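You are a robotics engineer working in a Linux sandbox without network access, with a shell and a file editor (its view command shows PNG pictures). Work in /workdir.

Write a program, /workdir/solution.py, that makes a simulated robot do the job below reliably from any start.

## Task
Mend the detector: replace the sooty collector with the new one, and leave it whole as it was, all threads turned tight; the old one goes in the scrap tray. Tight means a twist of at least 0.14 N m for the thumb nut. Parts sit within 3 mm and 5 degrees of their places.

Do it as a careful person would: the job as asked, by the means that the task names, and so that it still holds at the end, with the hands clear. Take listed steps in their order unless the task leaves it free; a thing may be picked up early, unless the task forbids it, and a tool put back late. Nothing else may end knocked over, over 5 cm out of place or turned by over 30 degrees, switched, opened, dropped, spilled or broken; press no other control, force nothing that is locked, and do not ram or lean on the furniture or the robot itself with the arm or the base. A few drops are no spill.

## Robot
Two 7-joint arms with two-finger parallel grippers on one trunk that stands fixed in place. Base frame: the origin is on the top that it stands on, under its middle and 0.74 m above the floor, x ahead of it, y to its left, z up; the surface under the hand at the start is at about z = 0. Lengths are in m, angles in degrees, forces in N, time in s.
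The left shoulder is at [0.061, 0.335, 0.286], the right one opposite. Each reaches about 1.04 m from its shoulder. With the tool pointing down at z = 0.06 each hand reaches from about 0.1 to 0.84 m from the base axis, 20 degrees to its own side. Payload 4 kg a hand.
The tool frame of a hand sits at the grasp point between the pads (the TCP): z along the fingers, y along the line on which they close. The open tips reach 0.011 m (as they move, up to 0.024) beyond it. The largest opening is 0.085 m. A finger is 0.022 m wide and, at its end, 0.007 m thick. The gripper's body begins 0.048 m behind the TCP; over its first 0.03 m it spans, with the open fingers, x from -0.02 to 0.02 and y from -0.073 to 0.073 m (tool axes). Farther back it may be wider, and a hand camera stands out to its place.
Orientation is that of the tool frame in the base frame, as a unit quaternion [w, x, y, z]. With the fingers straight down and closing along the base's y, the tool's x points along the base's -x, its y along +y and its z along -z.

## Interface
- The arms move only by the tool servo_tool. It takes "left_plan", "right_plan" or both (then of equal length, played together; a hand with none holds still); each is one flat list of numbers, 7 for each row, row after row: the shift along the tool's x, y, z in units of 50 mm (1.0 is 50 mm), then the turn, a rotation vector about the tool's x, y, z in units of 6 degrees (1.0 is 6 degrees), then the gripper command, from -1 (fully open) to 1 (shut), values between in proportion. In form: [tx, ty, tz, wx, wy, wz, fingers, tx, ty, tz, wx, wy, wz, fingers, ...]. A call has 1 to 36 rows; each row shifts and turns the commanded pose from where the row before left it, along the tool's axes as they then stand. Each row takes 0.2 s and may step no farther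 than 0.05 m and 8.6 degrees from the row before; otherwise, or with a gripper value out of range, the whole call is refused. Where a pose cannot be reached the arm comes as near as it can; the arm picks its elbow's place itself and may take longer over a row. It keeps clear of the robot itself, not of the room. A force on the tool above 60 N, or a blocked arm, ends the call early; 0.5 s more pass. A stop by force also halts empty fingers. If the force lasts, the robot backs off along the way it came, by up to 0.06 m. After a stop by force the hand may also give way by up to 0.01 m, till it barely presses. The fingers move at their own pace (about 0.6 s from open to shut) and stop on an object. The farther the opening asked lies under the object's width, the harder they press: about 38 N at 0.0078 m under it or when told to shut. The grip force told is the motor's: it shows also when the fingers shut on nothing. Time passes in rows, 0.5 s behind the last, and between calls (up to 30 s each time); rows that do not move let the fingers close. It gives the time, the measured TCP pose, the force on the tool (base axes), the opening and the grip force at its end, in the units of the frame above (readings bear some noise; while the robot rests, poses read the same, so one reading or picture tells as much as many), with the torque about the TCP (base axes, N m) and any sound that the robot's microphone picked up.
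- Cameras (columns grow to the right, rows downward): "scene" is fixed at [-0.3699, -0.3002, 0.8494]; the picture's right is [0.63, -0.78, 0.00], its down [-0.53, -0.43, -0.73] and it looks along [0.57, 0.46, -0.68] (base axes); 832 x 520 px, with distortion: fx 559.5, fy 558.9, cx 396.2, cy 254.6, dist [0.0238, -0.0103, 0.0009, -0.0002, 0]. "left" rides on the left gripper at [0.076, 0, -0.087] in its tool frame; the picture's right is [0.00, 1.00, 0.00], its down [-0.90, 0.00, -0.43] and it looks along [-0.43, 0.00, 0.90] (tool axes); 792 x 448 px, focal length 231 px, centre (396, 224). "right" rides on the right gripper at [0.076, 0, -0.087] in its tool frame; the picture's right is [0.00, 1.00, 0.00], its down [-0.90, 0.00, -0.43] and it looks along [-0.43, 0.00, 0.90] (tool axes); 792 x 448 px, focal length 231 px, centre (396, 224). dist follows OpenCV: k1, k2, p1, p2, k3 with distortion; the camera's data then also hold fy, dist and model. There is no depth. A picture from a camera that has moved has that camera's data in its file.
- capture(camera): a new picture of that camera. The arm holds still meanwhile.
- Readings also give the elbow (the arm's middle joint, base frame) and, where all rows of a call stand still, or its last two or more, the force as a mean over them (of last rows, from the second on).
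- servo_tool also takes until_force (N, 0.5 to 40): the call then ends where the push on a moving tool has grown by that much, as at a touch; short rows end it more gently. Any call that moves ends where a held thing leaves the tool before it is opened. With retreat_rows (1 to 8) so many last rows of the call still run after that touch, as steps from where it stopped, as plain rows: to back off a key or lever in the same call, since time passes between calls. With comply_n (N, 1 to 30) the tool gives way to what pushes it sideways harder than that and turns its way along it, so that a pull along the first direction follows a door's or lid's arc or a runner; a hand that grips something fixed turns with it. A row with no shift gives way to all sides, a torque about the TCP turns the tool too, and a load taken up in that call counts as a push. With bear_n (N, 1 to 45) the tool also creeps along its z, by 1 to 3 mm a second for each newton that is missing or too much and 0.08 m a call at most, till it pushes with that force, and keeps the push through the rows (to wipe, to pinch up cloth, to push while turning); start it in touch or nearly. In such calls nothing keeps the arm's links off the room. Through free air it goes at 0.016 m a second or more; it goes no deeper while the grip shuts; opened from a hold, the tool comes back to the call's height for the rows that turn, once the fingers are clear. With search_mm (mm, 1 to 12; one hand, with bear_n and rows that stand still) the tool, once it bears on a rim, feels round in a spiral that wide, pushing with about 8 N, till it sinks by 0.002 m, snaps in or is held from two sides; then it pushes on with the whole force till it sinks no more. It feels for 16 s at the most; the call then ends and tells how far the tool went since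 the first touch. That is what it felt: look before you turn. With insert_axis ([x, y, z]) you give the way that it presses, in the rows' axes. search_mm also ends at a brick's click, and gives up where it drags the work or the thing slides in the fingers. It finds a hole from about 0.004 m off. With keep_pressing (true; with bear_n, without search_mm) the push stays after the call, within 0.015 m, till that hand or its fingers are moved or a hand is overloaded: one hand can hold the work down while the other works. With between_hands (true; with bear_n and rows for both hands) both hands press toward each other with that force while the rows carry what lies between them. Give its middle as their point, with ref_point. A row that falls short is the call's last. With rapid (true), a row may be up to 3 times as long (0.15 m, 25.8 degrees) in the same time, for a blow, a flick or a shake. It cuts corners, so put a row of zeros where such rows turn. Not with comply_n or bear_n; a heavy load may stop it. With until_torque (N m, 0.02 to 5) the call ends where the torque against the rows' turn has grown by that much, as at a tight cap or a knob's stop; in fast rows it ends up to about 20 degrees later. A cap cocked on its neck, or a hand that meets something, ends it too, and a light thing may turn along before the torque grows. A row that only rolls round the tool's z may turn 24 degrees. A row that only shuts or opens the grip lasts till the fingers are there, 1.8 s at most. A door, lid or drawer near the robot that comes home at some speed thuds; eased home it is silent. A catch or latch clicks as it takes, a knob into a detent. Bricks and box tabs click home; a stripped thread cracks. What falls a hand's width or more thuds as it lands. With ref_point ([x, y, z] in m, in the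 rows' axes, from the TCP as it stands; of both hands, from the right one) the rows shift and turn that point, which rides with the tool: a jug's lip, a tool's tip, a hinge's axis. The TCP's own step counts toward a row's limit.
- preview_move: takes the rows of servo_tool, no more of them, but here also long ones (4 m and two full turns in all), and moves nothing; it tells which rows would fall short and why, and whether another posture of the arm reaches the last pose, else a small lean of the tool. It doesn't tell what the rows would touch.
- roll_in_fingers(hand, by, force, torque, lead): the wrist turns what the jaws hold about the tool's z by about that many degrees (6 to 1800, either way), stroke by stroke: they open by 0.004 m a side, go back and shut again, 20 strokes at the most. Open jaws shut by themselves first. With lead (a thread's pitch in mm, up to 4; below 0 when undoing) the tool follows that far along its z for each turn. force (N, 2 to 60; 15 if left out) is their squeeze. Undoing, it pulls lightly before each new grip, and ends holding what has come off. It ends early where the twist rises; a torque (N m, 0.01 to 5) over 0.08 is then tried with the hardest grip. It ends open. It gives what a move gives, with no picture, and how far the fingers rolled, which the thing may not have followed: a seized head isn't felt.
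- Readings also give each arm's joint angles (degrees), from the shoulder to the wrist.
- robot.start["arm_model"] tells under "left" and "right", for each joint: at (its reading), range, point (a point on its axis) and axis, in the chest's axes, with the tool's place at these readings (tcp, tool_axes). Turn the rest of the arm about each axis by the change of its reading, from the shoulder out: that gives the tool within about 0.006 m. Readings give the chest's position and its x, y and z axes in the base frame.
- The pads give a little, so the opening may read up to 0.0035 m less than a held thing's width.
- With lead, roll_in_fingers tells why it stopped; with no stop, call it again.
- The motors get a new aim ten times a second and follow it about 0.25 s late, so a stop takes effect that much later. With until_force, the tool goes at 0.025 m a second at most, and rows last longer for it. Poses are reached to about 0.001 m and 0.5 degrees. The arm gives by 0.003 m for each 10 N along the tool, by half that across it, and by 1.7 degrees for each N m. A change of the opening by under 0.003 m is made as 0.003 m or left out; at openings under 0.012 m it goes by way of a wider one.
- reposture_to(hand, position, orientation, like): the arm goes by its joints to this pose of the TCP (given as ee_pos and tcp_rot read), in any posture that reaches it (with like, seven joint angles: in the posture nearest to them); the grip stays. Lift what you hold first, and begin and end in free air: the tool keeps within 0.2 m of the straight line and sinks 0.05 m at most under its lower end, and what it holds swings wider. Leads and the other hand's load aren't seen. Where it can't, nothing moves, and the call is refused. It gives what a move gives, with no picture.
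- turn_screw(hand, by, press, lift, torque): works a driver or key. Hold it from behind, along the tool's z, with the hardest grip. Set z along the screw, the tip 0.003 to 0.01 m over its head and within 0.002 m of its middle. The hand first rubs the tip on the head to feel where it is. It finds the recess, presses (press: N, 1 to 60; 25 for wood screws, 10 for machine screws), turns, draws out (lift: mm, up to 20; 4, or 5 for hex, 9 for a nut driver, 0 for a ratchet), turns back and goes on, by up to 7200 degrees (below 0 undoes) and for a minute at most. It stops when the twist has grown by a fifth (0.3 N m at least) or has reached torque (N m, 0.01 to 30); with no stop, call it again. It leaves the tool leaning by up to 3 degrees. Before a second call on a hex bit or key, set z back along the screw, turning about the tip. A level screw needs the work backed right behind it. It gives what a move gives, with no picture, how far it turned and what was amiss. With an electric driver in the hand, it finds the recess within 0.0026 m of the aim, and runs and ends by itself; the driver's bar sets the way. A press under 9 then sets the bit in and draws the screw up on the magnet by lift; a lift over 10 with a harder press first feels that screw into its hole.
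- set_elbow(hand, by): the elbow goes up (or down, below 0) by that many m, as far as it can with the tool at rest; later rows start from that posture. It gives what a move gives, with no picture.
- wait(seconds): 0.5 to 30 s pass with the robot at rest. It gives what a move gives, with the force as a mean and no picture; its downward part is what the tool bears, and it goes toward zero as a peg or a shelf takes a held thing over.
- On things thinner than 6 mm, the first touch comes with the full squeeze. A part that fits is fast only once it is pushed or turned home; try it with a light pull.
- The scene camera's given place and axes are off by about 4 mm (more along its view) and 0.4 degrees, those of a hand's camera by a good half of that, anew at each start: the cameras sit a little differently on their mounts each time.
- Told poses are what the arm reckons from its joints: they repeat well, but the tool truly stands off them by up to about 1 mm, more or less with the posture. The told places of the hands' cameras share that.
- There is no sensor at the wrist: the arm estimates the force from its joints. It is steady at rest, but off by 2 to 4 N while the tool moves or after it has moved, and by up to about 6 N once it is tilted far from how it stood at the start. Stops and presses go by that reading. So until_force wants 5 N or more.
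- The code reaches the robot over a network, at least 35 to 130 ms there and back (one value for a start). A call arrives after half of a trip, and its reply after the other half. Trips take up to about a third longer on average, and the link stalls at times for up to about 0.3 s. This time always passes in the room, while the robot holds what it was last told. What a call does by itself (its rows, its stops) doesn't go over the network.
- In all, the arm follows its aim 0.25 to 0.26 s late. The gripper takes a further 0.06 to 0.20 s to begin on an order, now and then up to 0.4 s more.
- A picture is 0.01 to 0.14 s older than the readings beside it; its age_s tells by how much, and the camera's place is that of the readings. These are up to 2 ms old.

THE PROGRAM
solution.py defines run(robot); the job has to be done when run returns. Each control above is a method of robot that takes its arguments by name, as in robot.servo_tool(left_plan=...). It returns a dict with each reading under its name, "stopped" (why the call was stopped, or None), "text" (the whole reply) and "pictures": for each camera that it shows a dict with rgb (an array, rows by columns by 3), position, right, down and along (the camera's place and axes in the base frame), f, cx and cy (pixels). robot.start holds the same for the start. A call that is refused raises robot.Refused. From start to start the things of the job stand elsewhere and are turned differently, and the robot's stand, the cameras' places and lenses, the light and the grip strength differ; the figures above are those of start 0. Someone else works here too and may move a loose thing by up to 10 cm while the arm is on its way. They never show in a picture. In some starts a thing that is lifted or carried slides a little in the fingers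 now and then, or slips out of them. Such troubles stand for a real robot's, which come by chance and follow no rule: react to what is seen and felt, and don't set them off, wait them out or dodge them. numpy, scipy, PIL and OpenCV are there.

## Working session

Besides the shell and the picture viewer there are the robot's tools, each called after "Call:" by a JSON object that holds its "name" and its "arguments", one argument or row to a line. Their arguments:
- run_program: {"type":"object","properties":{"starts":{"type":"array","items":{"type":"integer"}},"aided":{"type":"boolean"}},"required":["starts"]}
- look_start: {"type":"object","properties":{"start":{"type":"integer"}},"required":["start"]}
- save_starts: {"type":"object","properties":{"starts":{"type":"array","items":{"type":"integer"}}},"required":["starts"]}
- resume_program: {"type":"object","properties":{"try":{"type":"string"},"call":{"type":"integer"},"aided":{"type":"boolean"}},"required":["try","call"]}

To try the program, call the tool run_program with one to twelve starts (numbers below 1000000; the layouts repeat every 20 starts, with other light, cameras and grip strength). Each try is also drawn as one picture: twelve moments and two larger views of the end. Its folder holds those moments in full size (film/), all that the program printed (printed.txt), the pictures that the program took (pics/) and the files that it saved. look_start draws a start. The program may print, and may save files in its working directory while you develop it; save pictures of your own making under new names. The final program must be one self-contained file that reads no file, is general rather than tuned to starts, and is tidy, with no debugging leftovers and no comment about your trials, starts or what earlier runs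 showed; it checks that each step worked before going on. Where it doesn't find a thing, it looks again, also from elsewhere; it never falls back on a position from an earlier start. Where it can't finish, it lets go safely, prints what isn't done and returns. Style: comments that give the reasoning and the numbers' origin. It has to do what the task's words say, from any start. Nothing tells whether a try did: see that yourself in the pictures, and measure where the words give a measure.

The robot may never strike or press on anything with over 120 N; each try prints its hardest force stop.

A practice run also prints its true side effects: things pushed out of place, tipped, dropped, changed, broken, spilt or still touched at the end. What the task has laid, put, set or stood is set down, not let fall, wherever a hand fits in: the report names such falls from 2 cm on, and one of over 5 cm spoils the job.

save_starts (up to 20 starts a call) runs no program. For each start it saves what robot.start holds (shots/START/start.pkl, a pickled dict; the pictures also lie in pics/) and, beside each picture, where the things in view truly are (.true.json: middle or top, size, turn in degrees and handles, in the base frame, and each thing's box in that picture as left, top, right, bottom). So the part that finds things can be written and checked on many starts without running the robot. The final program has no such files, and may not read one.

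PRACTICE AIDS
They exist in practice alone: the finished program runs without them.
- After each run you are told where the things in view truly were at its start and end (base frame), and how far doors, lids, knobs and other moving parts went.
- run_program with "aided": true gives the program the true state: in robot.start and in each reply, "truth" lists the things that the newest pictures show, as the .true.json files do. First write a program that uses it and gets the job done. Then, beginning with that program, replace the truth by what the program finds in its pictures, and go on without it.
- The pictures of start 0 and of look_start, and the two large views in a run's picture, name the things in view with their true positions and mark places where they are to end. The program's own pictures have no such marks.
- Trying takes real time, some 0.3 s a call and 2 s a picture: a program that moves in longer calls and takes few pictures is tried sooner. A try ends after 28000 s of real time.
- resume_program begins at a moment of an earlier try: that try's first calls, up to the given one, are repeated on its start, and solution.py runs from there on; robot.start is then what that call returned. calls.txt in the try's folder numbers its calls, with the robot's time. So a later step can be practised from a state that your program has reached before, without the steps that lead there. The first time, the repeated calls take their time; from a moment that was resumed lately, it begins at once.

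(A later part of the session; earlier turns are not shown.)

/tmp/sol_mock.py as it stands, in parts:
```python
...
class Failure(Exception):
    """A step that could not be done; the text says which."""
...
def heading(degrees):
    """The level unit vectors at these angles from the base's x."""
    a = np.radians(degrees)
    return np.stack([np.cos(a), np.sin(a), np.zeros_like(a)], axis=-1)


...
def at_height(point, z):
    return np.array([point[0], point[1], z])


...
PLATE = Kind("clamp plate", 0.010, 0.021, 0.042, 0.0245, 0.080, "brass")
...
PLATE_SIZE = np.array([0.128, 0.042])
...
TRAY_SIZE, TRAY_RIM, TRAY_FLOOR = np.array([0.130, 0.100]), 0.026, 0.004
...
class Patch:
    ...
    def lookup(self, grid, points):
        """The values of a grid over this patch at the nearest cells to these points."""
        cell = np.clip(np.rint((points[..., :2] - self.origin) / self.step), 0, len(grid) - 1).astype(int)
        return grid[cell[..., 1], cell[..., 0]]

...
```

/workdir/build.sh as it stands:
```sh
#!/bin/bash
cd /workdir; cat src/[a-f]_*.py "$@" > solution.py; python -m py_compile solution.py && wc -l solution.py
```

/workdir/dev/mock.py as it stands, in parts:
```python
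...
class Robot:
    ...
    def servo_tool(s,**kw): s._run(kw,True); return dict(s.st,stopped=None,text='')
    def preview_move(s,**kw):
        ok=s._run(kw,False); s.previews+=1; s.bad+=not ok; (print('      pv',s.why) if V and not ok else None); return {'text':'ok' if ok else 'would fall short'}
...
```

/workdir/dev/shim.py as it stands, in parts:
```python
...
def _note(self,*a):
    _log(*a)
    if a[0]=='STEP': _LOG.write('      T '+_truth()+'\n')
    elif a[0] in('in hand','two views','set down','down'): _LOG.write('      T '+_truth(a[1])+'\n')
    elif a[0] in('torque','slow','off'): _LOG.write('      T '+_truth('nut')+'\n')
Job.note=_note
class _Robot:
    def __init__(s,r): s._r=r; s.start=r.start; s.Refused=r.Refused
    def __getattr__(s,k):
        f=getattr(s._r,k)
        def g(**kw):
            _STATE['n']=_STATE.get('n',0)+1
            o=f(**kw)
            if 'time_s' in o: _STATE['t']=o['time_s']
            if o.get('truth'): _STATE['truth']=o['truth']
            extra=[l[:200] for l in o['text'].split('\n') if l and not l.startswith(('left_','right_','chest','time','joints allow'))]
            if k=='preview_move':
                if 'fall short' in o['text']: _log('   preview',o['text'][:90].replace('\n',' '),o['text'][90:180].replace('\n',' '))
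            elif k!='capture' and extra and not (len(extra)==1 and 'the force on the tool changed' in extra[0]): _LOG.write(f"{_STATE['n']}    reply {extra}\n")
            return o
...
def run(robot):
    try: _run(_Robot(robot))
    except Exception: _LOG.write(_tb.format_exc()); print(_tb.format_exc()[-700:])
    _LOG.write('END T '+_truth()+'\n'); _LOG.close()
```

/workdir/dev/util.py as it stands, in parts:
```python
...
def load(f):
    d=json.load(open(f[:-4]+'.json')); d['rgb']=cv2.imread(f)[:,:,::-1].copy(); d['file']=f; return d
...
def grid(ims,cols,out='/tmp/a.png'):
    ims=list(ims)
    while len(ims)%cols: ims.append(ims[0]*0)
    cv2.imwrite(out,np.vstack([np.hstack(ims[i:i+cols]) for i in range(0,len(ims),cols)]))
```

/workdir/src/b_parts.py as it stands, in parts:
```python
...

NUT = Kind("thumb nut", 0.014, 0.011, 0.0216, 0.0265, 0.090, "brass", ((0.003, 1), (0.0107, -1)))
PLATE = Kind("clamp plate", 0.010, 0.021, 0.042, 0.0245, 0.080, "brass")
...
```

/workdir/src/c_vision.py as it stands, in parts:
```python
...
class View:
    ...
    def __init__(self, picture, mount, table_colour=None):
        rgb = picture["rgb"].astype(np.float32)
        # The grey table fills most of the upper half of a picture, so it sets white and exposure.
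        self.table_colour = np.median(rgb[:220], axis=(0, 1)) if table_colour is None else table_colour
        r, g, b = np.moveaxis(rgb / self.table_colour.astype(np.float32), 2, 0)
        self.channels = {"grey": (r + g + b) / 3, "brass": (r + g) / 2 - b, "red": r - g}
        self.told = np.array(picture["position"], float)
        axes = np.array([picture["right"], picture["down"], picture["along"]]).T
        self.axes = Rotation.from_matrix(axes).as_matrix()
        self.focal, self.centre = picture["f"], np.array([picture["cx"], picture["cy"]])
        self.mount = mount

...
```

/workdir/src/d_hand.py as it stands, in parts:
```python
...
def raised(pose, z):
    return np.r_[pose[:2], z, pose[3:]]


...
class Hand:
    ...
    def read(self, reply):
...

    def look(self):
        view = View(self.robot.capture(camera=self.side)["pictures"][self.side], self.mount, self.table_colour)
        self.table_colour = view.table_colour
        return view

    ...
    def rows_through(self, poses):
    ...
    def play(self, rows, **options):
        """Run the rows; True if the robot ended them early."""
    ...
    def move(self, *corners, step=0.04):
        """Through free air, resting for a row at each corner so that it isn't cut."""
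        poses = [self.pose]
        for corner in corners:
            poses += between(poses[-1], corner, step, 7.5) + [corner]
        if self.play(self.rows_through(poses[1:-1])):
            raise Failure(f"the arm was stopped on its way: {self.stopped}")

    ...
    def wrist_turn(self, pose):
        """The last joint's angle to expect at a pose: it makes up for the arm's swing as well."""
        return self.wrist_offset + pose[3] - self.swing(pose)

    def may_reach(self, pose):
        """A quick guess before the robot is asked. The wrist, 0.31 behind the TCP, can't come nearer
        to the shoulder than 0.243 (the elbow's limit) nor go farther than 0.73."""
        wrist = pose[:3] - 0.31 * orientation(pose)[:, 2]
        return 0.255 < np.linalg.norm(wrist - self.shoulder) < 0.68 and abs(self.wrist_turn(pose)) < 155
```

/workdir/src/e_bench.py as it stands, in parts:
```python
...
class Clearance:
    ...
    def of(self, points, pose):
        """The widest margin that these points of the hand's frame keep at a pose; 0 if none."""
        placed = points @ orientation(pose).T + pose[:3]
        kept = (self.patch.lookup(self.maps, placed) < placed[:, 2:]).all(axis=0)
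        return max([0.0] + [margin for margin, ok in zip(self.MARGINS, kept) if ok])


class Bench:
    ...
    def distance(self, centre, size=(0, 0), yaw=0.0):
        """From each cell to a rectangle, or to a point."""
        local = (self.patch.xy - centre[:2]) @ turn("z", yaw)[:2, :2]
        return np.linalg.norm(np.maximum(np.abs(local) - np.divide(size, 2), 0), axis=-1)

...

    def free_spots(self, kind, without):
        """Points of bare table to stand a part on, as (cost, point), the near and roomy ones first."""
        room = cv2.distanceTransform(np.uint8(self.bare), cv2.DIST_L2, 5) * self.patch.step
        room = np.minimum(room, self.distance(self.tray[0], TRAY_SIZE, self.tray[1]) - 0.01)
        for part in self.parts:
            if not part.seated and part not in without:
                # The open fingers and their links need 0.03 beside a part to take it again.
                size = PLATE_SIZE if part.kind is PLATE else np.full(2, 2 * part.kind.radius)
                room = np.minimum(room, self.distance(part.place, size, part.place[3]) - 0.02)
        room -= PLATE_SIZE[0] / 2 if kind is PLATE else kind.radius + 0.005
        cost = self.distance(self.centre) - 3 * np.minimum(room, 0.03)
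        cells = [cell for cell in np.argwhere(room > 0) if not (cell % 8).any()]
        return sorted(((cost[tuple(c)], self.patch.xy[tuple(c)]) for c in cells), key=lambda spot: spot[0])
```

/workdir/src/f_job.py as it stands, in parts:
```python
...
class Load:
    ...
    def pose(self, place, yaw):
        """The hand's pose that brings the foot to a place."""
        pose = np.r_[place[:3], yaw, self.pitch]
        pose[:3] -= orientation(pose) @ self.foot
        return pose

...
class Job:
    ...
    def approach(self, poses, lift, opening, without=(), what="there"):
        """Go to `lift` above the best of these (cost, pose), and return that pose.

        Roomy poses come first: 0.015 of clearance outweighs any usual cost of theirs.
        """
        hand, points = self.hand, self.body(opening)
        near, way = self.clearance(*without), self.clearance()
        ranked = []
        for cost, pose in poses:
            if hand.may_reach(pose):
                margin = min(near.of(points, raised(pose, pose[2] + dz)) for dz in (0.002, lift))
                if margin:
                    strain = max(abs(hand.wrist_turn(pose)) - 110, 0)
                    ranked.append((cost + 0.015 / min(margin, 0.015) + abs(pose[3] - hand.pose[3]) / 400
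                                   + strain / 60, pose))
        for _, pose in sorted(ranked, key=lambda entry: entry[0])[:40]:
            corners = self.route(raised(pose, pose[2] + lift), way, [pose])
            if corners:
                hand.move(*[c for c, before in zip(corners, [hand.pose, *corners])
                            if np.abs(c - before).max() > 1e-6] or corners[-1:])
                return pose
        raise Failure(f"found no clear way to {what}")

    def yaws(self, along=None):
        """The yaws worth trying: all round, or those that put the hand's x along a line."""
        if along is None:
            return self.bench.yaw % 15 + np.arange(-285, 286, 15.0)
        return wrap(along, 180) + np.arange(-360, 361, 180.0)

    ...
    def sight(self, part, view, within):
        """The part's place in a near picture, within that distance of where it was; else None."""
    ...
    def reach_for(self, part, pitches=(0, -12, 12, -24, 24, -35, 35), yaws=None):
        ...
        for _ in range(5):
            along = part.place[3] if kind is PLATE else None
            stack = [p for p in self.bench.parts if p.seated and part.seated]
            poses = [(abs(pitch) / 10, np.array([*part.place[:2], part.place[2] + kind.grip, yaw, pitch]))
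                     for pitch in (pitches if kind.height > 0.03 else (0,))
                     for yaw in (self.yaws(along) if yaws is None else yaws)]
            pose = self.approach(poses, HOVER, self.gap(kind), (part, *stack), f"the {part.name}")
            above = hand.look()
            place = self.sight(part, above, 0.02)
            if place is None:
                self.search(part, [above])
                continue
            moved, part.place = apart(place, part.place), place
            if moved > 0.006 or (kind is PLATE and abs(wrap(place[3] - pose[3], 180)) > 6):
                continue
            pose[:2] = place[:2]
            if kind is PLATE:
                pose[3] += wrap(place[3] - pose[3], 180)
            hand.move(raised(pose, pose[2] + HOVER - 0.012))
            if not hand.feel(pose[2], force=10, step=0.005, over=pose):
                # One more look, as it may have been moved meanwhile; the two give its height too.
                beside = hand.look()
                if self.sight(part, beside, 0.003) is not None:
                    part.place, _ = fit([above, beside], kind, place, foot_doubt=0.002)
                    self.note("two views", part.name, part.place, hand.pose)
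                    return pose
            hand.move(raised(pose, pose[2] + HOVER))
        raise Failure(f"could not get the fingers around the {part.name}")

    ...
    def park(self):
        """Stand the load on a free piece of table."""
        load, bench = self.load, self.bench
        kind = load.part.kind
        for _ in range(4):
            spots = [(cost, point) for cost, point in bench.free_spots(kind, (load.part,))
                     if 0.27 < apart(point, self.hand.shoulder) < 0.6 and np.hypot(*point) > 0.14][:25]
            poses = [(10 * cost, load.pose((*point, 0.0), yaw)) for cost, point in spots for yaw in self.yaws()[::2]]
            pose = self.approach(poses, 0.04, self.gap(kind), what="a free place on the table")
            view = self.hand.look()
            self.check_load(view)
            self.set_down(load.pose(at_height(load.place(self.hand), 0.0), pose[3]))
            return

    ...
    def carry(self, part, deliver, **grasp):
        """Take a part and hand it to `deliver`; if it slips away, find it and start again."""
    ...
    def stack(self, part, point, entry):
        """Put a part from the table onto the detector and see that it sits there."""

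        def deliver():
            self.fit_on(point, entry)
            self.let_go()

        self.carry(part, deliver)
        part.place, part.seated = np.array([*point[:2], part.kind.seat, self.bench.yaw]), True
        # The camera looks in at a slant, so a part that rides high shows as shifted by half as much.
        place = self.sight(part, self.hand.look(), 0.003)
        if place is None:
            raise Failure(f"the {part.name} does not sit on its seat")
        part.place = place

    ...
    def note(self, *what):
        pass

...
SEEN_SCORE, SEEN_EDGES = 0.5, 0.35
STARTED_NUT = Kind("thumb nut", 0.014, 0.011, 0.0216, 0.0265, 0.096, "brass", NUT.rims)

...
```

View /tmp/a.png

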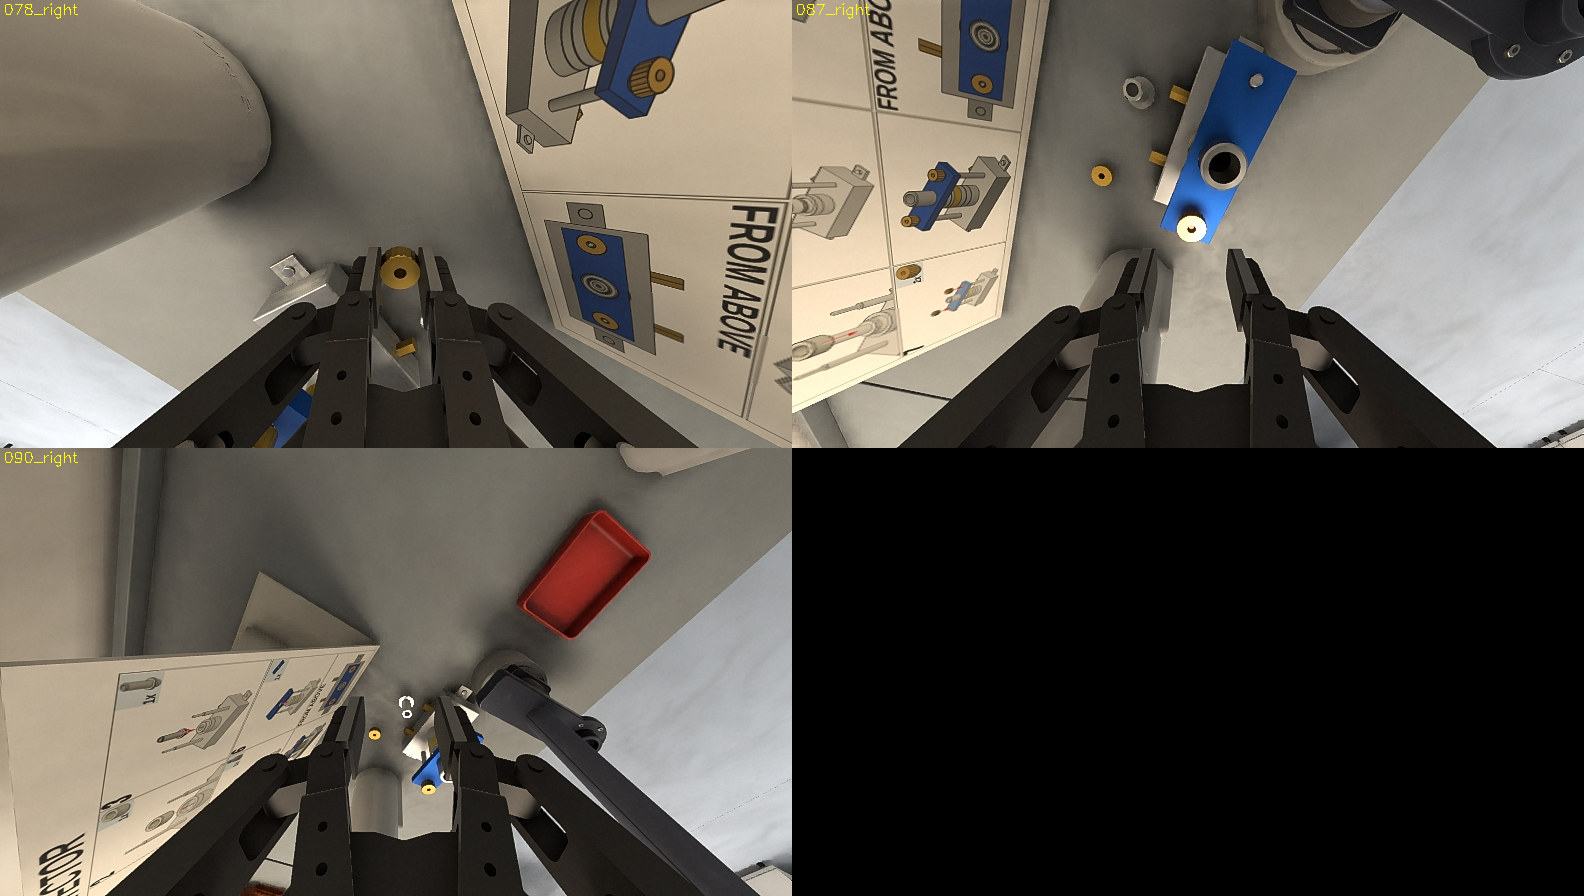

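```bash
cd /workdir && grep -A1 "in hand" runs/019_start0/log.txt | cut -c1-200; python - <<'E'
import sys; sys.path.insert(0,'/workdir/dev')
from util import *
ims=[]
for n in (60,100,118,145,162):
    im=cv2.imread(f'/workdir/runs/019_start0/pics/{n:03d}_right.png')[220:340,336:456]
    im=cv2.resize(im,None,fx=4,fy=4,interpolation=cv2.INTER_CUBIC); cv2.line(im,(240,0),(240,480),(0,0,255),1); ims.append(im)
    d=json.load(open(f'/workdir/runs/019_start0/pics/{n:03d}_right.json')); print(d)
grid(ims,4)
E
```

```text
43 t=112 in hand first thumb nut [-1.8 -1.2 -0.0 0.0]
      T thumb[0.138, 0.185, 0.097]y-90.0t0 thumb[0.225, 0.236, 0.048]y143.0t0
--
74 t=215 in hand second thumb nut [-2.0 -1.0 0.0 0.0]
      T thumb[0.002, 0.156, 0.048]y67.0t0 thumb[0.225, 0.236, 0.007]y143.0t0
--
90 t=239 in hand clamp plate [-2.0 -0.7 0.0 -0.2]
      T clamp[0.305, -0.211, 0.044]y-30.0t0
--
115 t=271 in hand chimney [-0.2 -1.8 -0.0 0.0]
      T detec[0.242, 0.156, 0.075]y-76.0t1
--
131 t=291 in hand insulator ring [0.4973 -0.4334 -0.1798 0.0000]
      T insul[0.051, 0.188, 0.046]y-57.0t3
{'position': [0.2615, 0.3, 0.1536], 'right': [0.8624, -0.5063, 0.0002], 'down': [-0.4588, -0.7813, 0.4232], 'along': [-0.2141, -0.365, -0.9061], 'f': 230.9, 'cx': 396.0, 'cy': 224.0, 'age_s': 0.03}
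{'position': [0.0758, 0.155, 0.1537], 'right': [-0.0139, -0.9999, 0.0028], 'down': [-0.9, 0.0137, 0.4356], 'along': [-0.4355, 0.0036, -0.9001], 'f': 230.9, 'cx': 396.0, 'cy': 224.0, 'age_s': 0.042}
{'position': [0.2389, -0.1738, 0.1503], 'right': [0.5052, 0.8631, 0.0002], 'down': [0.7784, -0.4558, 0.4316], 'along': [0.3727, -0.2179, -0.902], 'f': 230.9, 'cx': 396.0, 'cy': 224.0, 'age_s': 0.022}
{'position': [0.1753, 0.1935, 0.1958], 'right': [0.5078, 0.8615, -0.0035], 'down': [0.7788, -0.4573, 0.4295], 'along': [0.3683, -0.2209, -0.9031], 'f': 230.9, 'cx': 396.0, 'cy': 224.0, 'age_s': 0.04}
{'position': [-0.0274, 0.1872, 0.1526], 'right': [0.0046, 1.0, -0.0004], 'down': [0.9051, -0.004, 0.4252], 'along': [0.4252, -0.0024, -0.9051], 'f': 230.9, 'cx': 396.0, 'cy': 224.0, 'age_s': 0.032}
```

View /tmp/a.png

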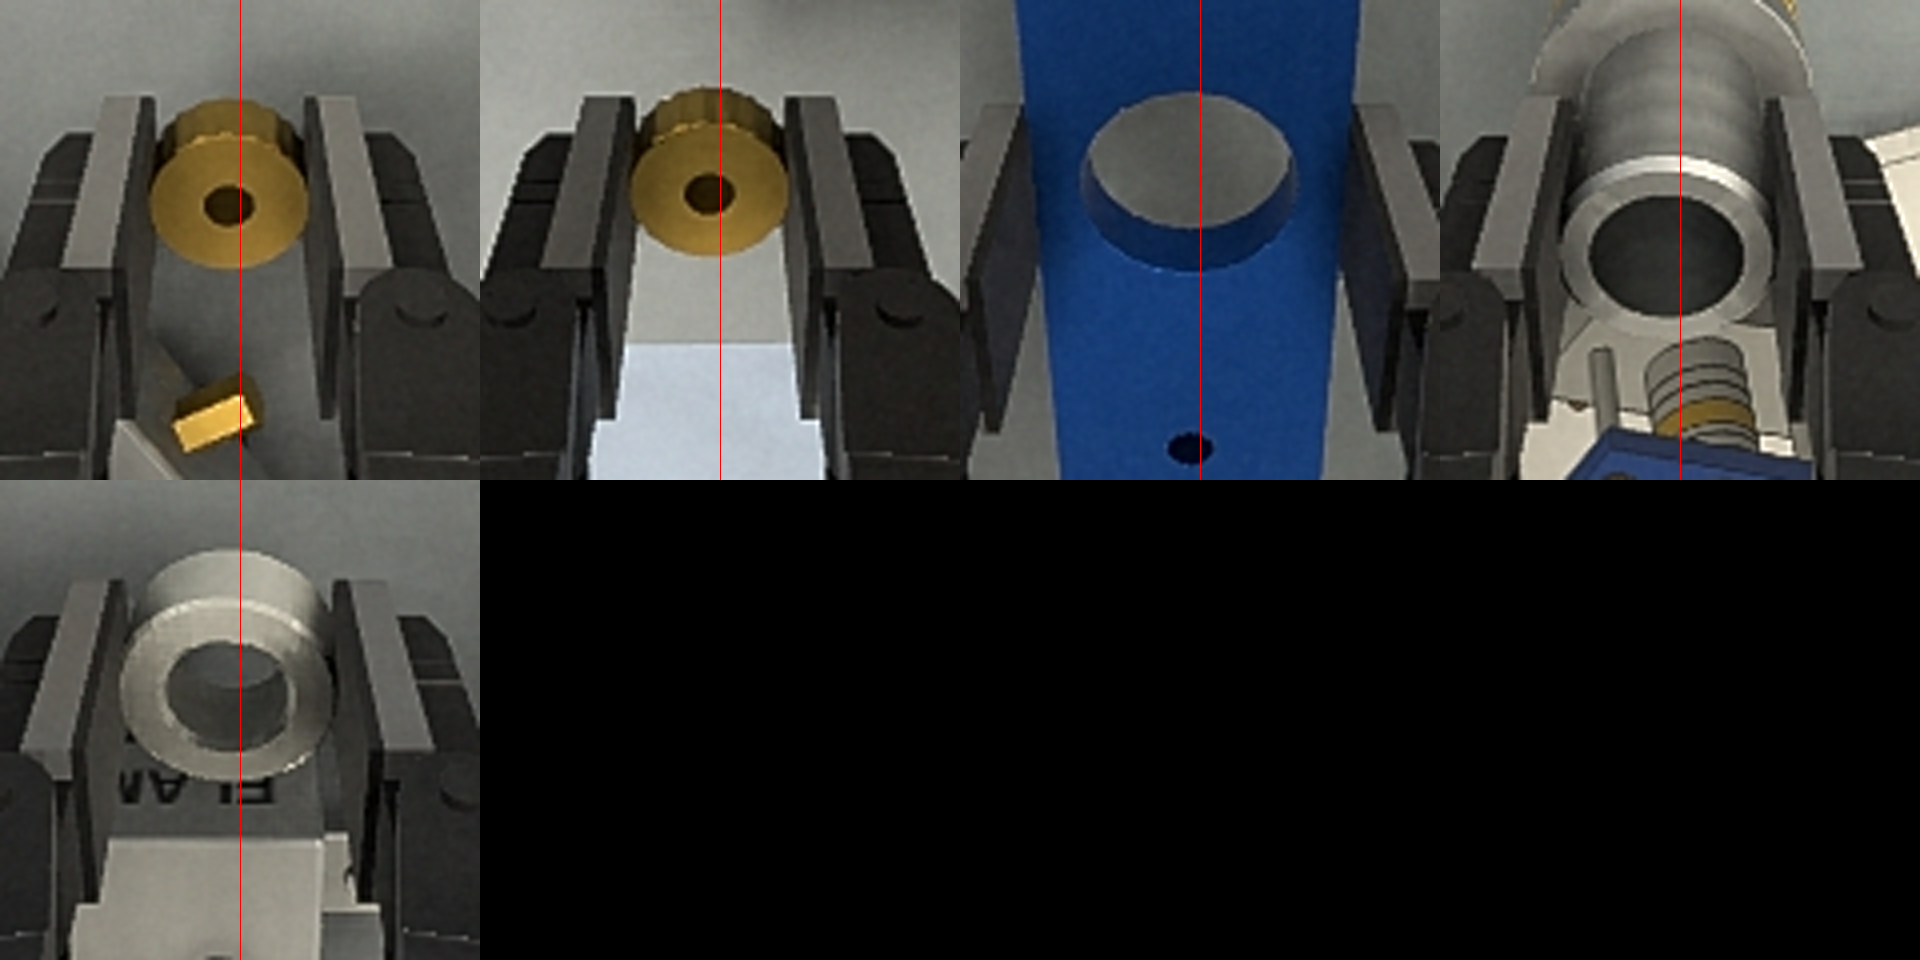

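```bash
cd /workdir && python - <<'E'
p='src/d_hand.py'; s=open(p).read()
s=s.replace('''    def look(self):
        view''','''    def look(self):
        self.read(self.robot.wait(seconds=0.5))     # the arm creeps on for a moment after a move
        view''')
s=s.replace('''        if self.play(self.rows_through(poses[1:-1])):''','''        if self.play(self.rows_through(poses[1:])):''')
open(p,'w').write(s)
p='src/c_vision.py'; s=open(p).read()
s=s.replace('''"red": r - g}''','''"red": r - g, "warm": (r + g - b) / 2}''')
open(p,'w').write(s)
p='src/b_parts.py'; s=open(p).read()
s=s.replace('''0.090, "brass", ((0.003''','''0.090, "warm", ((0.003''')
open(p,'w').write(s)
p='src/f_job.py'; s=open(p).read()
s=s.replace('''0.096, "brass", NUT.rims''','''0.096, "warm", NUT.rims''')
s=s.replace('''            place = self.sight(part, above, 0.02)
            if place is None:
''','''            place = self.sight(part, above, 0.02)
            if part.seated:
                place = part.place
            if place is None:
''')
s=s.replace('''                if self.sight(part, beside, 0.003) is not None:
''','''                seen = self.sight(part, beside, 0.003)
                if part.seated:
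                    return pose
                if seen is not None:
''')
s=s.replace('''        if place is None:
            raise Failure(f"the {part.name} does not sit on its seat")
        part.place = place
''','''        self.note("stacked", part.name, place, released)
        part.place = at_height(released, part.kind.seat).tolist() + [self.bench.yaw]
        part.place = np.array(part.place)
''')
s=s.replace('''        self.carry(part, deliver)
        part.place, part.seated =''','''        self.carry(part, deliver)
        released = part.place.copy()
        part.place, part.seated =''')
open(p,'w').write(s)
p='dev/shim.py'; s=open(p).read()
s=s.replace('''Job.note=_note
''','''Job.note=_note
import pickle as _pk
_SIGHTS=[]
_sight=Job.sight
def _sight2(self,part,view,within,*a,**k):
    before=part.place.copy(); o=_sight(self,part,view,within,*a,**k)
    _SIGHTS.append(dict(name=part.name,place=before,within=within,told=view.told,mount=view.mount.copy(),colour=view.table_colour,out=o,truth=_STATE.get('truth'),held=bool(self.load),seated=part.seated,pose=self.hand.pose.copy(),opening=self.hand.opening))
    return o
Job.sight=_sight2
''')
s=s.replace("_LOG.close()","_LOG.close(); _pk.dump(_SIGHTS,open('sights.pkl','wb'))")
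s=s.replace("not l.startswith(('left_','right_','chest','time','joints allow'))","not l.startswith(('left_','right_','chest','time')) and 'joints allow' not in l")
s=s.replace("in('in hand','two views','set down','down')","in('in hand','two views','set down','down','stacked')")
open(p,'w').write(s)
p='dev/mock.py'; s=open(p).read()
s=s.replace("    def preview_move(s,**kw):","    def wait(s,seconds): return dict(s.st,stopped=None,text='')\n    def preview_move(s,**kw):")
open(p,'w').write(s)
E
./build.sh dev/shim.py; python dev/mock.py -v 18 19 | cut -c1-200
```

```text
1204 solution.py
   finding the parts
     -> the detector [0.135, 0.132, 0.16, 40.358, 0.0]
     -> the detector [0.135, 0.132, 0.16, -34.642, 0.0]
     -> the detector [0.135, 0.132, 0.16, -109.642, 0.0]
     -> the detector [0.135, 0.132, 0.16, -184.642, 0.0]
   taking off the first nut
     sweep [-197.   -5.]
     -> the first thumb nut [0.137, 0.086, 0.116, -196.655, 0.0]
     -> a free place on the table [0.242, 0.22, 0.026, -30.735, 0.0]
   taking off the second nut
     sweep [-195.   -3.]
     -> the second thumb nut [0.138, 0.186, 0.116, -194.841, 0.0]
     -> a free place on the table [0.018, 0.172, 0.026, -150.735, 0.0]
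   taking off the clamp plate
     -> the clamp plate [0.138, 0.136, 0.105, -90.735, 0.0]
     -> a free place on the table [0.242, -0.02, 0.025, -90.735, 0.0]
   taking off the chimney
     -> the chimney [0.138, 0.136, 0.118, -90.735, 0.0]
     -> a free place on the table [0.258, 0.124, 0.068, -30.735, 0.0]
   taking off the insulator ring
     -> the insulator ring [0.138, 0.136, 0.085, -30.735, 0.0]
     -> a free place on the table [0.146, -0.02, 0.026, -150.735, 0.0]
   scrapping the sooty collector
     -> the sooty collector [0.138, 0.136, 0.094, -150.735, -12.0]
     -> the scrap tray [0.114, -0.159, 0.05, -90.735, -12.0]
   fitting the new collector
     -> the new collector [0.086, 0.07, 0.046, -150.735, 0.0]
     -> the detector [0.138, 0.136, 0.106, -150.735, -0.0]
   fitting the insulator ring
     -> the insulator ring [0.146, -0.02, 0.026, -150.735, 0.0]
     -> the detector [0.138, 0.136, 0.122, -135.735, 0.0]
   fitting the chimney
     -> the chimney [0.258, 0.124, 0.068, -30.735, 0.0]
     -> the detector [0.138, 0.136, 0.164, -30.735, 0.0]
   fitting the clamp plate
     -> the clamp plate [0.242, -0.02, 0.025, -90.735, 0.0]
     -> the detector [0.138, 0.136, 0.145, -90.735, 0.0]
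   screwing on the first nut
     sweep [-197.   -5.]
     -> the first thumb nut [0.242, 0.22, 0.027, -30.735, 0.0]
     -> the detector [0.137, 0.086, 0.13, -4.645, -0.0]
   screwing on the second nut
     sweep [-195.   -3.]
     -> the second thumb nut [0.018, 0.172, 0.027, -150.735, 0.0]
     -> the detector [0.138, 0.186, 0.13, -2.894, 0.0]
   tightening the first nut again
     sweep [-197.   -5.]
     -> the first thumb nut [0.137, 0.086, 0.116, -4.594, 0.0]
18 OK sim 240s previews 35 bad 0 cpu 17 [('sooty co', [0.11, -0.16])]
   finding the parts
     -> the detector [0.06, -0.135, 0.16, -49.447, 0.0]
     -> the detector [0.06, -0.135, 0.16, 25.553, 0.0]
     -> the detector [0.06, -0.135, 0.16, 100.553, 0.0]
     -> the detector [0.06, -0.135, 0.16, 175.553, 0.0]
     -> a place to look from [0.148, 0.03, 0.13, 179.886, 0.0]
   taking off the first nut
     sweep [-53.  43.]
     -> the first thumb nut [0.062, -0.185, 0.116, -53.23, 0.0]
     -> a free place on the table [0.178, -0.116, 0.026, 59.886, 0.0]
   taking off the second nut
     sweep [ -5. 187.]
     -> the second thumb nut [0.062, -0.085, 0.116, -5.434, 0.0]
     -> a free place on the table [0.194, -0.036, 0.026, 29.886, 0.0]
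   taking off the clamp plate
     -> the clamp plate [0.062, -0.135, 0.105, 89.886, 0.0]
19 FAIL taking off the clamp plate found no clear way to a free place on the table
```

```bash
cd /workdir && python - <<'E'
p='src/e_bench.py'; s=open(p).read()
a=s.index("    def free_spots")
s=s[:a]+'''    def room(self, without):
        """For each cell, how far the free table reaches around it."""
        room = cv2.distanceTransform(np.uint8(self.bare), cv2.DIST_L2, 5) * self.patch.step
        room = np.minimum(room, self.distance(self.tray[0], TRAY_SIZE, self.tray[1]) - 0.01)
        for part in self.parts:
            if not part.seated and part not in without:
                # The open fingers and their links need 0.025 beside a part to take it again.
                size = PLATE_SIZE if part.kind is PLATE else np.full(2, 2 * part.kind.radius)
                room = np.minimum(room, self.distance(part.place, size, part.place[3]) - 0.02)
        return room
'''
open(p,'w').write(s)
p='src/f_job.py'; s=open(p).read()
a=s.index("        for cost, pose in poses:\n            if hand.may_reach(pose):"); b=s.index("        for _, pose in sorted(ranked")
s=s[:a]+'''        for cost, pose in sorted(poses, key=lambda entry: entry[0]):
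            if len(ranked) < 300 and hand.may_reach(pose):
                margin = min(near.of(points, raised(pose, pose[2] + dz)) for dz in (0.002, lift))
                if margin:
                    strain = max(abs(hand.wrist_turn(pose)) - 110, 0)
                    ranked.append((cost + 0.015 / min(margin, 0.015) + abs(pose[3] - hand.pose[3]) / 400
                                   + strain / 60, pose))
'''+s[b:]
a=s.index("            spots = [(cost, point) for cost, point in bench.free_spots"); b=s.index("            pose = self.approach(poses, 0.04")
s=s[:a]+'''            room, spots, poses = bench.room((load.part,)), bench.patch.xy[::8, ::8].reshape(-1, 2), []
            for yaw in self.yaws()[::2]:
                spine = np.outer((-0.05, 0, 0.05), heading(yaw + load.yaw)[:2]) * (kind is PLATE)
                spare = bench.patch.lookup(room, spots[:, None] + spine).min(axis=1) - kind.radius - 0.005
                # Near the detector, but each mm of room around the part is worth 3 mm of way.
                costs = np.linalg.norm(spots - bench.centre, axis=1) - 3 * np.minimum(spare, 0.025)
                poses += [(10 * cost, load.pose((*spot, 0.0), yaw))
                          for cost, spot in zip(costs[spare > 0], spots[spare > 0]) if cost < 0.45]
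'''+s[b:]
open(p,'w').write(s)
E
./build.sh dev/shim.py; python dev/mock.py -v 19 6 | cut -c1-200 | grep -v "the detector"
```

```text
1205 solution.py
   finding the parts
     -> a place to look from [0.148, 0.03, 0.13, 179.886, 0.0]
   taking off the first nut
     sweep [-53.  43.]
     -> the first thumb nut [0.062, -0.185, 0.116, -53.23, 0.0]
     -> a free place on the table [0.178, -0.132, 0.026, 59.886, 0.0]
   taking off the second nut
     sweep [ -5. 187.]
     -> the second thumb nut [0.062, -0.085, 0.116, -5.453, 0.0]
     -> a free place on the table [0.178, -0.052, 0.027, 29.886, 0.0]
   taking off the clamp plate
     -> the clamp plate [0.062, -0.135, 0.105, 89.886, 0.0]
     -> a free place on the table [0.21, -0.324, 0.025, 119.886, -0.0]
   taking off the chimney
     -> the chimney [0.062, -0.135, 0.118, 119.886, 0.0]
     -> a free place on the table [0.226, 0.012, 0.068, 29.886, 0.0]
   taking off the insulator ring
     -> the insulator ring [0.062, -0.135, 0.085, 29.886, 0.0]
     -> a free place on the table [0.178, -0.196, 0.026, 59.886, -0.0]
   scrapping the sooty collector
     -> the sooty collector [0.062, -0.135, 0.094, 59.886, -12.0]
     -> the scrap tray [0.08, 0.137, 0.05, 119.886, -12.0]
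   fitting the new collector
     -> the new collector [0.148, 0.03, 0.046, 149.886, 0.0]
   fitting the insulator ring
     -> the insulator ring [0.178, -0.196, 0.026, 149.886, 0.0]
   fitting the chimney
     -> the chimney [0.226, 0.012, 0.068, 44.886, 0.0]
   fitting the clamp plate
     -> the clamp plate [0.21, -0.324, 0.025, 119.886, 0.0]
   screwing on the first nut
     sweep [-54.  42.]
     -> the first thumb nut [0.178, -0.132, 0.026, 89.886, 0.0]
   finding the parts
   taking off the first nut
     sweep [-149.   43.]
     -> the first thumb nut [0.14, 0.085, 0.116, -148.993, 0.0]
     -> a free place on the table [0.002, 0.156, 0.026, -180.314, 0.0]
   taking off the second nut
     sweep [-195.   -3.]
     -> the second thumb nut [0.14, 0.185, 0.116, -194.869, 0.0]
     -> a free place on the table [0.05, 0.14, 0.026, -0.314, 0.0]
   taking off the clamp plate
     -> the clamp plate [0.14, 0.135, 0.105, -90.314, 0.0]
     -> a free place on the table [0.322, -0.308, 0.025, -60.314, 0.0]
   taking off the chimney
     -> the chimney [0.14, 0.135, 0.118, -60.314, 0.0]
     -> a free place on the table [0.162, -0.036, 0.068, -0.314, 0.0]
   taking off the insulator ring
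     -> the insulator ring [0.14, 0.135, 0.085, -0.314, 0.0]
     -> a free place on the table [0.05, 0.076, 0.026, -90.314, 0.0]
   scrapping the sooty collector
     -> the sooty collector [0.14, 0.135, 0.094, -90.314, -12.0]
     -> the scrap tray [0.118, -0.14, 0.05, -120.314, -12.0]
   fitting the new collector
     -> the new collector [0.092, -0.03, 0.046, -210.314, -24.0]
   fitting the insulator ring
     -> the insulator ring [0.05, 0.076, 0.026, -120.314, 0.0]
   fitting the chimney
     -> the chimney [0.162, -0.036, 0.068, 14.686, 0.0]
   fitting the clamp plate
     -> the clamp plate [0.322, -0.308, 0.025, -60.314, 0.0]
   screwing on the first nut
     sweep [-149.   43.]
     -> the first thumb nut [0.002, 0.156, 0.027, -180.314, 0.0]
   screwing on the second nut
     sweep [-195.   -3.]
     -> the second thumb nut [0.05, 0.14, 0.027, -0.314, 0.0]
   tightening the first nut again
     sweep [-149.   43.]
     -> the first thumb nut [0.14, 0.085, 0.116, 43.057, 0.0]
6 OK sim 255s previews 35 bad 0 cpu 19 [('sooty co', [0.12, -0.14])]
```

Call:
{"name": "run_program", "arguments": {
  "starts": [0,1,5,6,11,12,13,14],
  "aided": true
}}

```text
start 0: the program ran to its end; ended at 349 s after 184 calls; force stops 0; side effects: none; picture: runs/020_start0/film.png
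truly, at the start (base frame, m): new collector middle [0.115, 0.047, 0.022], turned -99.0 degrees; detector chimney middle [0.138, 0.135, 0.083], turned -90.0 degrees; clamp plate middle [0.138, 0.135, 0.085], turned -90.0 degrees; thumb nut middle [0.138, 0.185, 0.097], turned -90.0 degrees; thumb nut middle [0.138, 0.085, 0.097], turned -90.0 degrees; scrap tray top [0.118, -0.165, 0.004], turned -90.0 degrees; leaflet middle [0.392, 0.1, 0.133], turned -102.0 degrees; scrap tray middle [0.118, -0.165, 0.013], turned -90.0 degrees
truly, at the end (base frame, m): insulator ring middle [0.138, 0.135, 0.049], turned -90.0 degrees; new collector middle [0.115, 0.047, 0.022], turned -99.0 degrees; insulator ring middle [-0.008, 0.136, 0.015], turned -90.0 degrees; detector chimney middle [0.034, 0.139, 0.033], turned -105.0 degrees; clamp plate middle [0.226, 0.317, 0.005], turned -180.0 degrees; thumb nut middle [0.147, -0.036, 0.007], turned 46.0 degrees; thumb nut middle [0.21, 0.252, 0.007], turned 82.0 degrees; sooty collector middle [-0.012, 0.136, 0.014], turned -90.0 degrees; scrap tray top [0.118, -0.165, 0.004], turned -90.0 degrees; leaflet middle [0.392, 0.1, 0.133], turned -102.0 degrees; scrap tray middle [0.118, -0.165, 0.013], turned -90.0 degrees
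The insulator ring slipped; looking for it.
The insulator ring slipped; looking for it.
The insulator ring slipped; looking for it.
The insulator ring slipped; looking for it.
The insulator ring slipped; looking for it.
Stopped while taking off the insulator ring: the insulator ring keeps slipping.
Not done: taking off the insulator ring; scrapping the sooty collector; fitting the new collector; fitting the insulator ring; fitting the chimney; fitting the clamp plate; screwing on the first nut; screwing on the second nut; tightening the first nut again.

start 1: the program ran to its end; ended at 818 s after 408 calls; force stops 0; side effects: none; picture: runs/020_start1/film.png
truly, at the start (base frame, m): new collector middle [0.115, 0.117, 0.022], turned -140.0 degrees; detector chimney middle [0.038, 0.135, 0.083], turned -90.0 degrees; clamp plate middle [0.038, 0.135, 0.085], turned -90.0 degrees; thumb nut middle [0.038, 0.185, 0.097], turned -90.0 degrees; thumb nut middle [0.038, 0.085, 0.097], turned -90.0 degrees; leaflet middle [0.309, 0.256, 0.133], turned -93.0 degrees
truly, at the end (base frame, m): new collector middle [-0.015, 0.119, 0.022], turned -3.0 degrees; insulator ring middle [0.038, 0.135, 0.063], turned 47.0 degrees; detector chimney middle [0.039, 0.135, 0.083], turned -150.0 degrees; clamp plate middle [0.039, 0.134, 0.085], turned -90.0 degrees; thumb nut middle [0.038, 0.185, 0.097], turned 68.0 degrees; thumb nut middle [0.038, 0.085, 0.096], turned -140.0 degrees; sooty collector middle [0.017, -0.136, 0.026], turned -30.0 degrees; leaflet middle [0.309, 0.256, 0.133], turned -93.0 degrees; scrap tray middle [0.018, -0.165, 0.013], turned -90.0 degrees
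The collector is replaced and both nuts are tight.

start 5: the program ran to its end; ended at 730 s after 349 calls; force stops 0; side effects: none; picture: runs/020_start5/film.png
truly, at the start (base frame, m): new collector middle [0.056, -0.145, 0.022], turned 26.0 degrees; detector chimney middle [0.138, 0.085, 0.083], turned -90.0 degrees; clamp plate middle [0.138, 0.085, 0.085], turned -90.0 degrees; thumb nut middle [0.138, 0.135, 0.097], turned -90.0 degrees; thumb nut middle [0.138, 0.035, 0.097], turned -90.0 degrees; scrap tray top [0.184, -0.058, 0.004], turned -179.0 degrees; leaflet middle [0.456, 0.03, 0.133], turned -100.0 degrees
truly, at the end (base frame, m): new collector middle [0.138, 0.085, 0.07], turned 16.0 degrees; detector chimney middle [0.138, 0.085, 0.083], turned -119.0 degrees; clamp plate middle [0.138, 0.086, 0.085], turned -91.0 degrees; thumb nut middle [0.138, 0.135, 0.097], turned -62.0 degrees; thumb nut middle [0.138, 0.035, 0.096], turned -76.0 degrees; sooty collector middle [0.183, -0.057, 0.026], turned -90.0 degrees; scrap tray top [0.184, -0.058, 0.004], turned -179.0 degrees; scrap tray middle [0.184, -0.058, 0.013], turned -179.0 degrees; leaflet middle [0.456, 0.03, 0.133], turned -100.0 degrees
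The collector is replaced and both nuts are tight.

start 6: the program ran to its end; ended at 139 s after 73 calls; force stops 0; side effects: none; picture: runs/020_start6/film.png
truly, at the start (base frame, m): new collector middle [0.091, -0.031, 0.022], turned -75.0 degrees; detector chimney middle [0.138, 0.135, 0.083], turned -90.0 degrees; clamp plate middle [0.138, 0.135, 0.085], turned -90.0 degrees; thumb nut middle [0.138, 0.185, 0.097], turned -90.0 degrees; thumb nut middle [0.138, 0.085, 0.097], turned -90.0 degrees; scrap tray top [0.118, -0.165, 0.004], turned -90.0 degrees; leaflet middle [0.304, 0.086, 0.133], turned -86.0 degrees
truly, at the end (base frame, m): new collector middle [0.091, -0.031, 0.022], turned -75.0 degrees; detector chimney middle [0.138, 0.135, 0.083], turned -90.0 degrees; clamp plate middle [0.138, 0.135, 0.085], turned -90.0 degrees; thumb nut middle [0.138, 0.185, 0.097], turned -90.0 degrees; thumb nut middle [0.053, 0.243, 0.007], turned -41.0 degrees; scrap tray top [0.118, -0.165, 0.004], turned -90.0 degrees; leaflet middle [0.304, 0.086, 0.133], turned -86.0 degrees; scrap tray middle [0.118, -0.165, 0.013], turned -90.0 degrees
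The first thumb nut slipped; looking for it.
Stopped while taking off the first nut: found no clear way to a place to look from.
Not done: taking off the first nut; taking off the second nut; taking off the clamp plate; taking off the chimney; taking off the insulator ring; scrapping the sooty collector; fitting the new collector; fitting the insulator ring; fitting the chimney; fitting the clamp plate; screwing on the first nut; screwing on the second nut; tightening the first nut again.

start 11: the program ran to its end; ended at 370 s after 211 calls; force stops 0; side effects: none; picture: runs/020_start11/film.png
truly, at the start (base frame, m): new collector middle [0.271, 0.095, 0.022], turned -38.0 degrees; detector chimney middle [0.138, 0.135, 0.083], turned -90.0 degrees; clamp plate middle [0.138, 0.135, 0.085], turned -90.0 degrees; thumb nut middle [0.138, 0.185, 0.097], turned -90.0 degrees; thumb nut middle [0.138, 0.085, 0.097], turned -90.0 degrees; scrap tray top [0.118, -0.165, 0.004], turned -90.0 degrees; leaflet middle [0.455, 0.137, 0.133], turned -94.0 degrees; scrap tray middle [0.118, -0.165, 0.013], turned -90.0 degrees
truly, at the end (base frame, m): insulator ring middle [0.138, 0.135, 0.049], turned -91.0 degrees; new collector middle [0.271, 0.095, 0.022], turned -38.0 degrees; insulator ring middle [0.146, -0.036, 0.007], turned 179.0 degrees; detector chimney middle [0.034, 0.14, 0.033], turned -90.0 degrees; clamp plate middle [0.211, 0.3, 0.005], turned -60.0 degrees; thumb nut middle [0.21, 0.028, 0.007], turned 43.0 degrees; thumb nut middle [0.243, 0.173, 0.007], turned 44.0 degrees; sooty collector middle [0.115, -0.136, 0.026], turned -60.0 degrees; scrap tray top [0.118, -0.165, 0.004], turned -90.0 degrees; leaflet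 middle [0.455, 0.137, 0.133], turned -94.0 degrees; scrap tray middle [0.118, -0.165, 0.013], turned -90.0 degrees
Stopped while fitting the new collector: could not get the fingers around the new collector.
Not done: fitting the new collector; fitting the insulator ring; fitting the chimney; fitting the clamp plate; screwing on the first nut; screwing on the second nut; tightening the first nut again.

start 12: the program ran to its end; ended at 373 s after 206 calls; force stops 0; side effects: none; picture: runs/020_start12/film.png
truly, at the start (base frame, m): new collector middle [0.066, 0.241, 0.022], turned -53.0 degrees; detector chimney middle [0.138, 0.135, 0.083], turned -90.0 degrees; clamp plate middle [0.138, 0.135, 0.085], turned -90.0 degrees; thumb nut middle [0.138, 0.185, 0.097], turned -90.0 degrees; thumb nut middle [0.138, 0.085, 0.097], turned -90.0 degrees; scrap tray top [0.174, -0.056, 0.004], turned 145.0 degrees; leaflet middle [0.464, 0.118, 0.133], turned -101.0 degrees; scrap tray middle [0.174, -0.056, 0.013], turned 145.0 degrees
truly, at the end (base frame, m): insulator ring middle [0.138, 0.135, 0.049], turned -89.0 degrees; new collector middle [0.066, 0.241, 0.022], turned -53.0 degrees; insulator ring middle [0.305, 0.141, 0.007], turned -57.0 degrees; detector chimney middle [0.034, 0.141, 0.033], turned -105.0 degrees; clamp plate middle [0.258, 0.268, 0.005], turned -30.0 degrees; thumb nut middle [0.243, 0.092, 0.007], turned 45.0 degrees; thumb nut middle [0.242, 0.172, 0.007], turned 25.0 degrees; sooty collector middle [0.171, -0.054, 0.026], turned -96.0 degrees; scrap tray top [0.174, -0.056, 0.004], turned 145.0 degrees; scrap tray middle [0.174, -0.056, 0.013], turned 145.0 degrees; leaflet middle [0.464,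 0.118, 0.133], turned -101.0 degrees
Stopped while fitting the new collector: found no clear way to the new collector.
Not done: fitting the new collector; fitting the insulator ring; fitting the chimney; fitting the clamp plate; screwing on the first nut; screwing on the second nut; tightening the first nut again.

start 13: the program ran to its end; ended at 8 s after 23 calls; force stops 0; side effects: none; picture: runs/020_start13/film.png
truly, at the start (base frame, m): new collector middle [0.084, 0.199, 0.022], turned 22.0 degrees; detector chimney middle [0.138, 0.085, 0.083], turned -90.0 degrees; clamp plate middle [0.138, 0.085, 0.085], turned -90.0 degrees; thumb nut middle [0.138, 0.135, 0.097], turned -90.0 degrees; thumb nut middle [0.138, 0.035, 0.097], turned -90.0 degrees; scrap tray top [0.137, -0.103, 0.004], turned 73.0 degrees; leaflet middle [0.446, 0.186, 0.133], turned -84.0 degrees; scrap tray middle [0.137, -0.103, 0.013], turned 73.0 degrees
truly, at the end (base frame, m): new collector middle [0.084, 0.199, 0.022], turned 22.0 degrees; detector chimney middle [0.138, 0.085, 0.083], turned -90.0 degrees; clamp plate middle [0.138, 0.085, 0.085], turned -90.0 degrees; thumb nut middle [0.138, 0.135, 0.097], turned -90.0 degrees; thumb nut middle [0.138, 0.035, 0.097], turned -90.0 degrees; sooty collector middle [0.138, 0.085, 0.07], turned -90.0 degrees; scrap tray top [0.137, -0.103, 0.004], turned 73.0 degrees; leaflet middle [0.446, 0.186, 0.133], turned -84.0 degrees; scrap tray middle [0.137, -0.103, 0.013], turned 73.0 degrees
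Stopped while finding the parts: found no clear way to the detector.
Not done: finding the parts; taking off the first nut; taking off the second nut; taking off the clamp plate; taking off the chimney; taking off the insulator ring; scrapping the sooty collector; fitting the new collector; fitting the insulator ring; fitting the chimney; fitting the clamp plate; screwing on the first nut; screwing on the second nut; tightening the first nut again.

start 14: the program ran to its end; ended at 714 s after 352 calls; force stops 0; side effects: none; picture: runs/020_start14/film.png
truly, at the start (base frame, m): new collector middle [0.174, 0.26, 0.022], turned 28.0 degrees; detector chimney middle [0.138, 0.135, 0.083], turned -90.0 degrees; clamp plate middle [0.138, 0.135, 0.085], turned -90.0 degrees; thumb nut middle [0.138, 0.185, 0.097], turned -90.0 degrees; thumb nut middle [0.138, 0.085, 0.097], turned -90.0 degrees; scrap tray top [0.118, -0.165, 0.004], turned -90.0 degrees; leaflet middle [0.343, 0.192, 0.133], turned -91.0 degrees; scrap tray middle [0.118, -0.165, 0.013], turned -90.0 degrees
truly, at the end (base frame, m): new collector middle [0.137, 0.134, 0.07], turned 34.0 degrees; detector chimney middle [0.138, 0.135, 0.083], turned -90.0 degrees; clamp plate middle [0.138, 0.136, 0.085], turned -91.0 degrees; thumb nut middle [0.138, 0.185, 0.096], turned -51.0 degrees; thumb nut middle [0.138, 0.085, 0.097], turned 24.0 degrees; sooty collector middle [0.118, -0.136, 0.026], turned -149.0 degrees; scrap tray top [0.118, -0.165, 0.004], turned -90.0 degrees; leaflet middle [0.343, 0.192, 0.133], turned -91.0 degrees; scrap tray middle [0.118, -0.165, 0.013], turned -90.0 degrees
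The collector is replaced and both nuts are tight.
```

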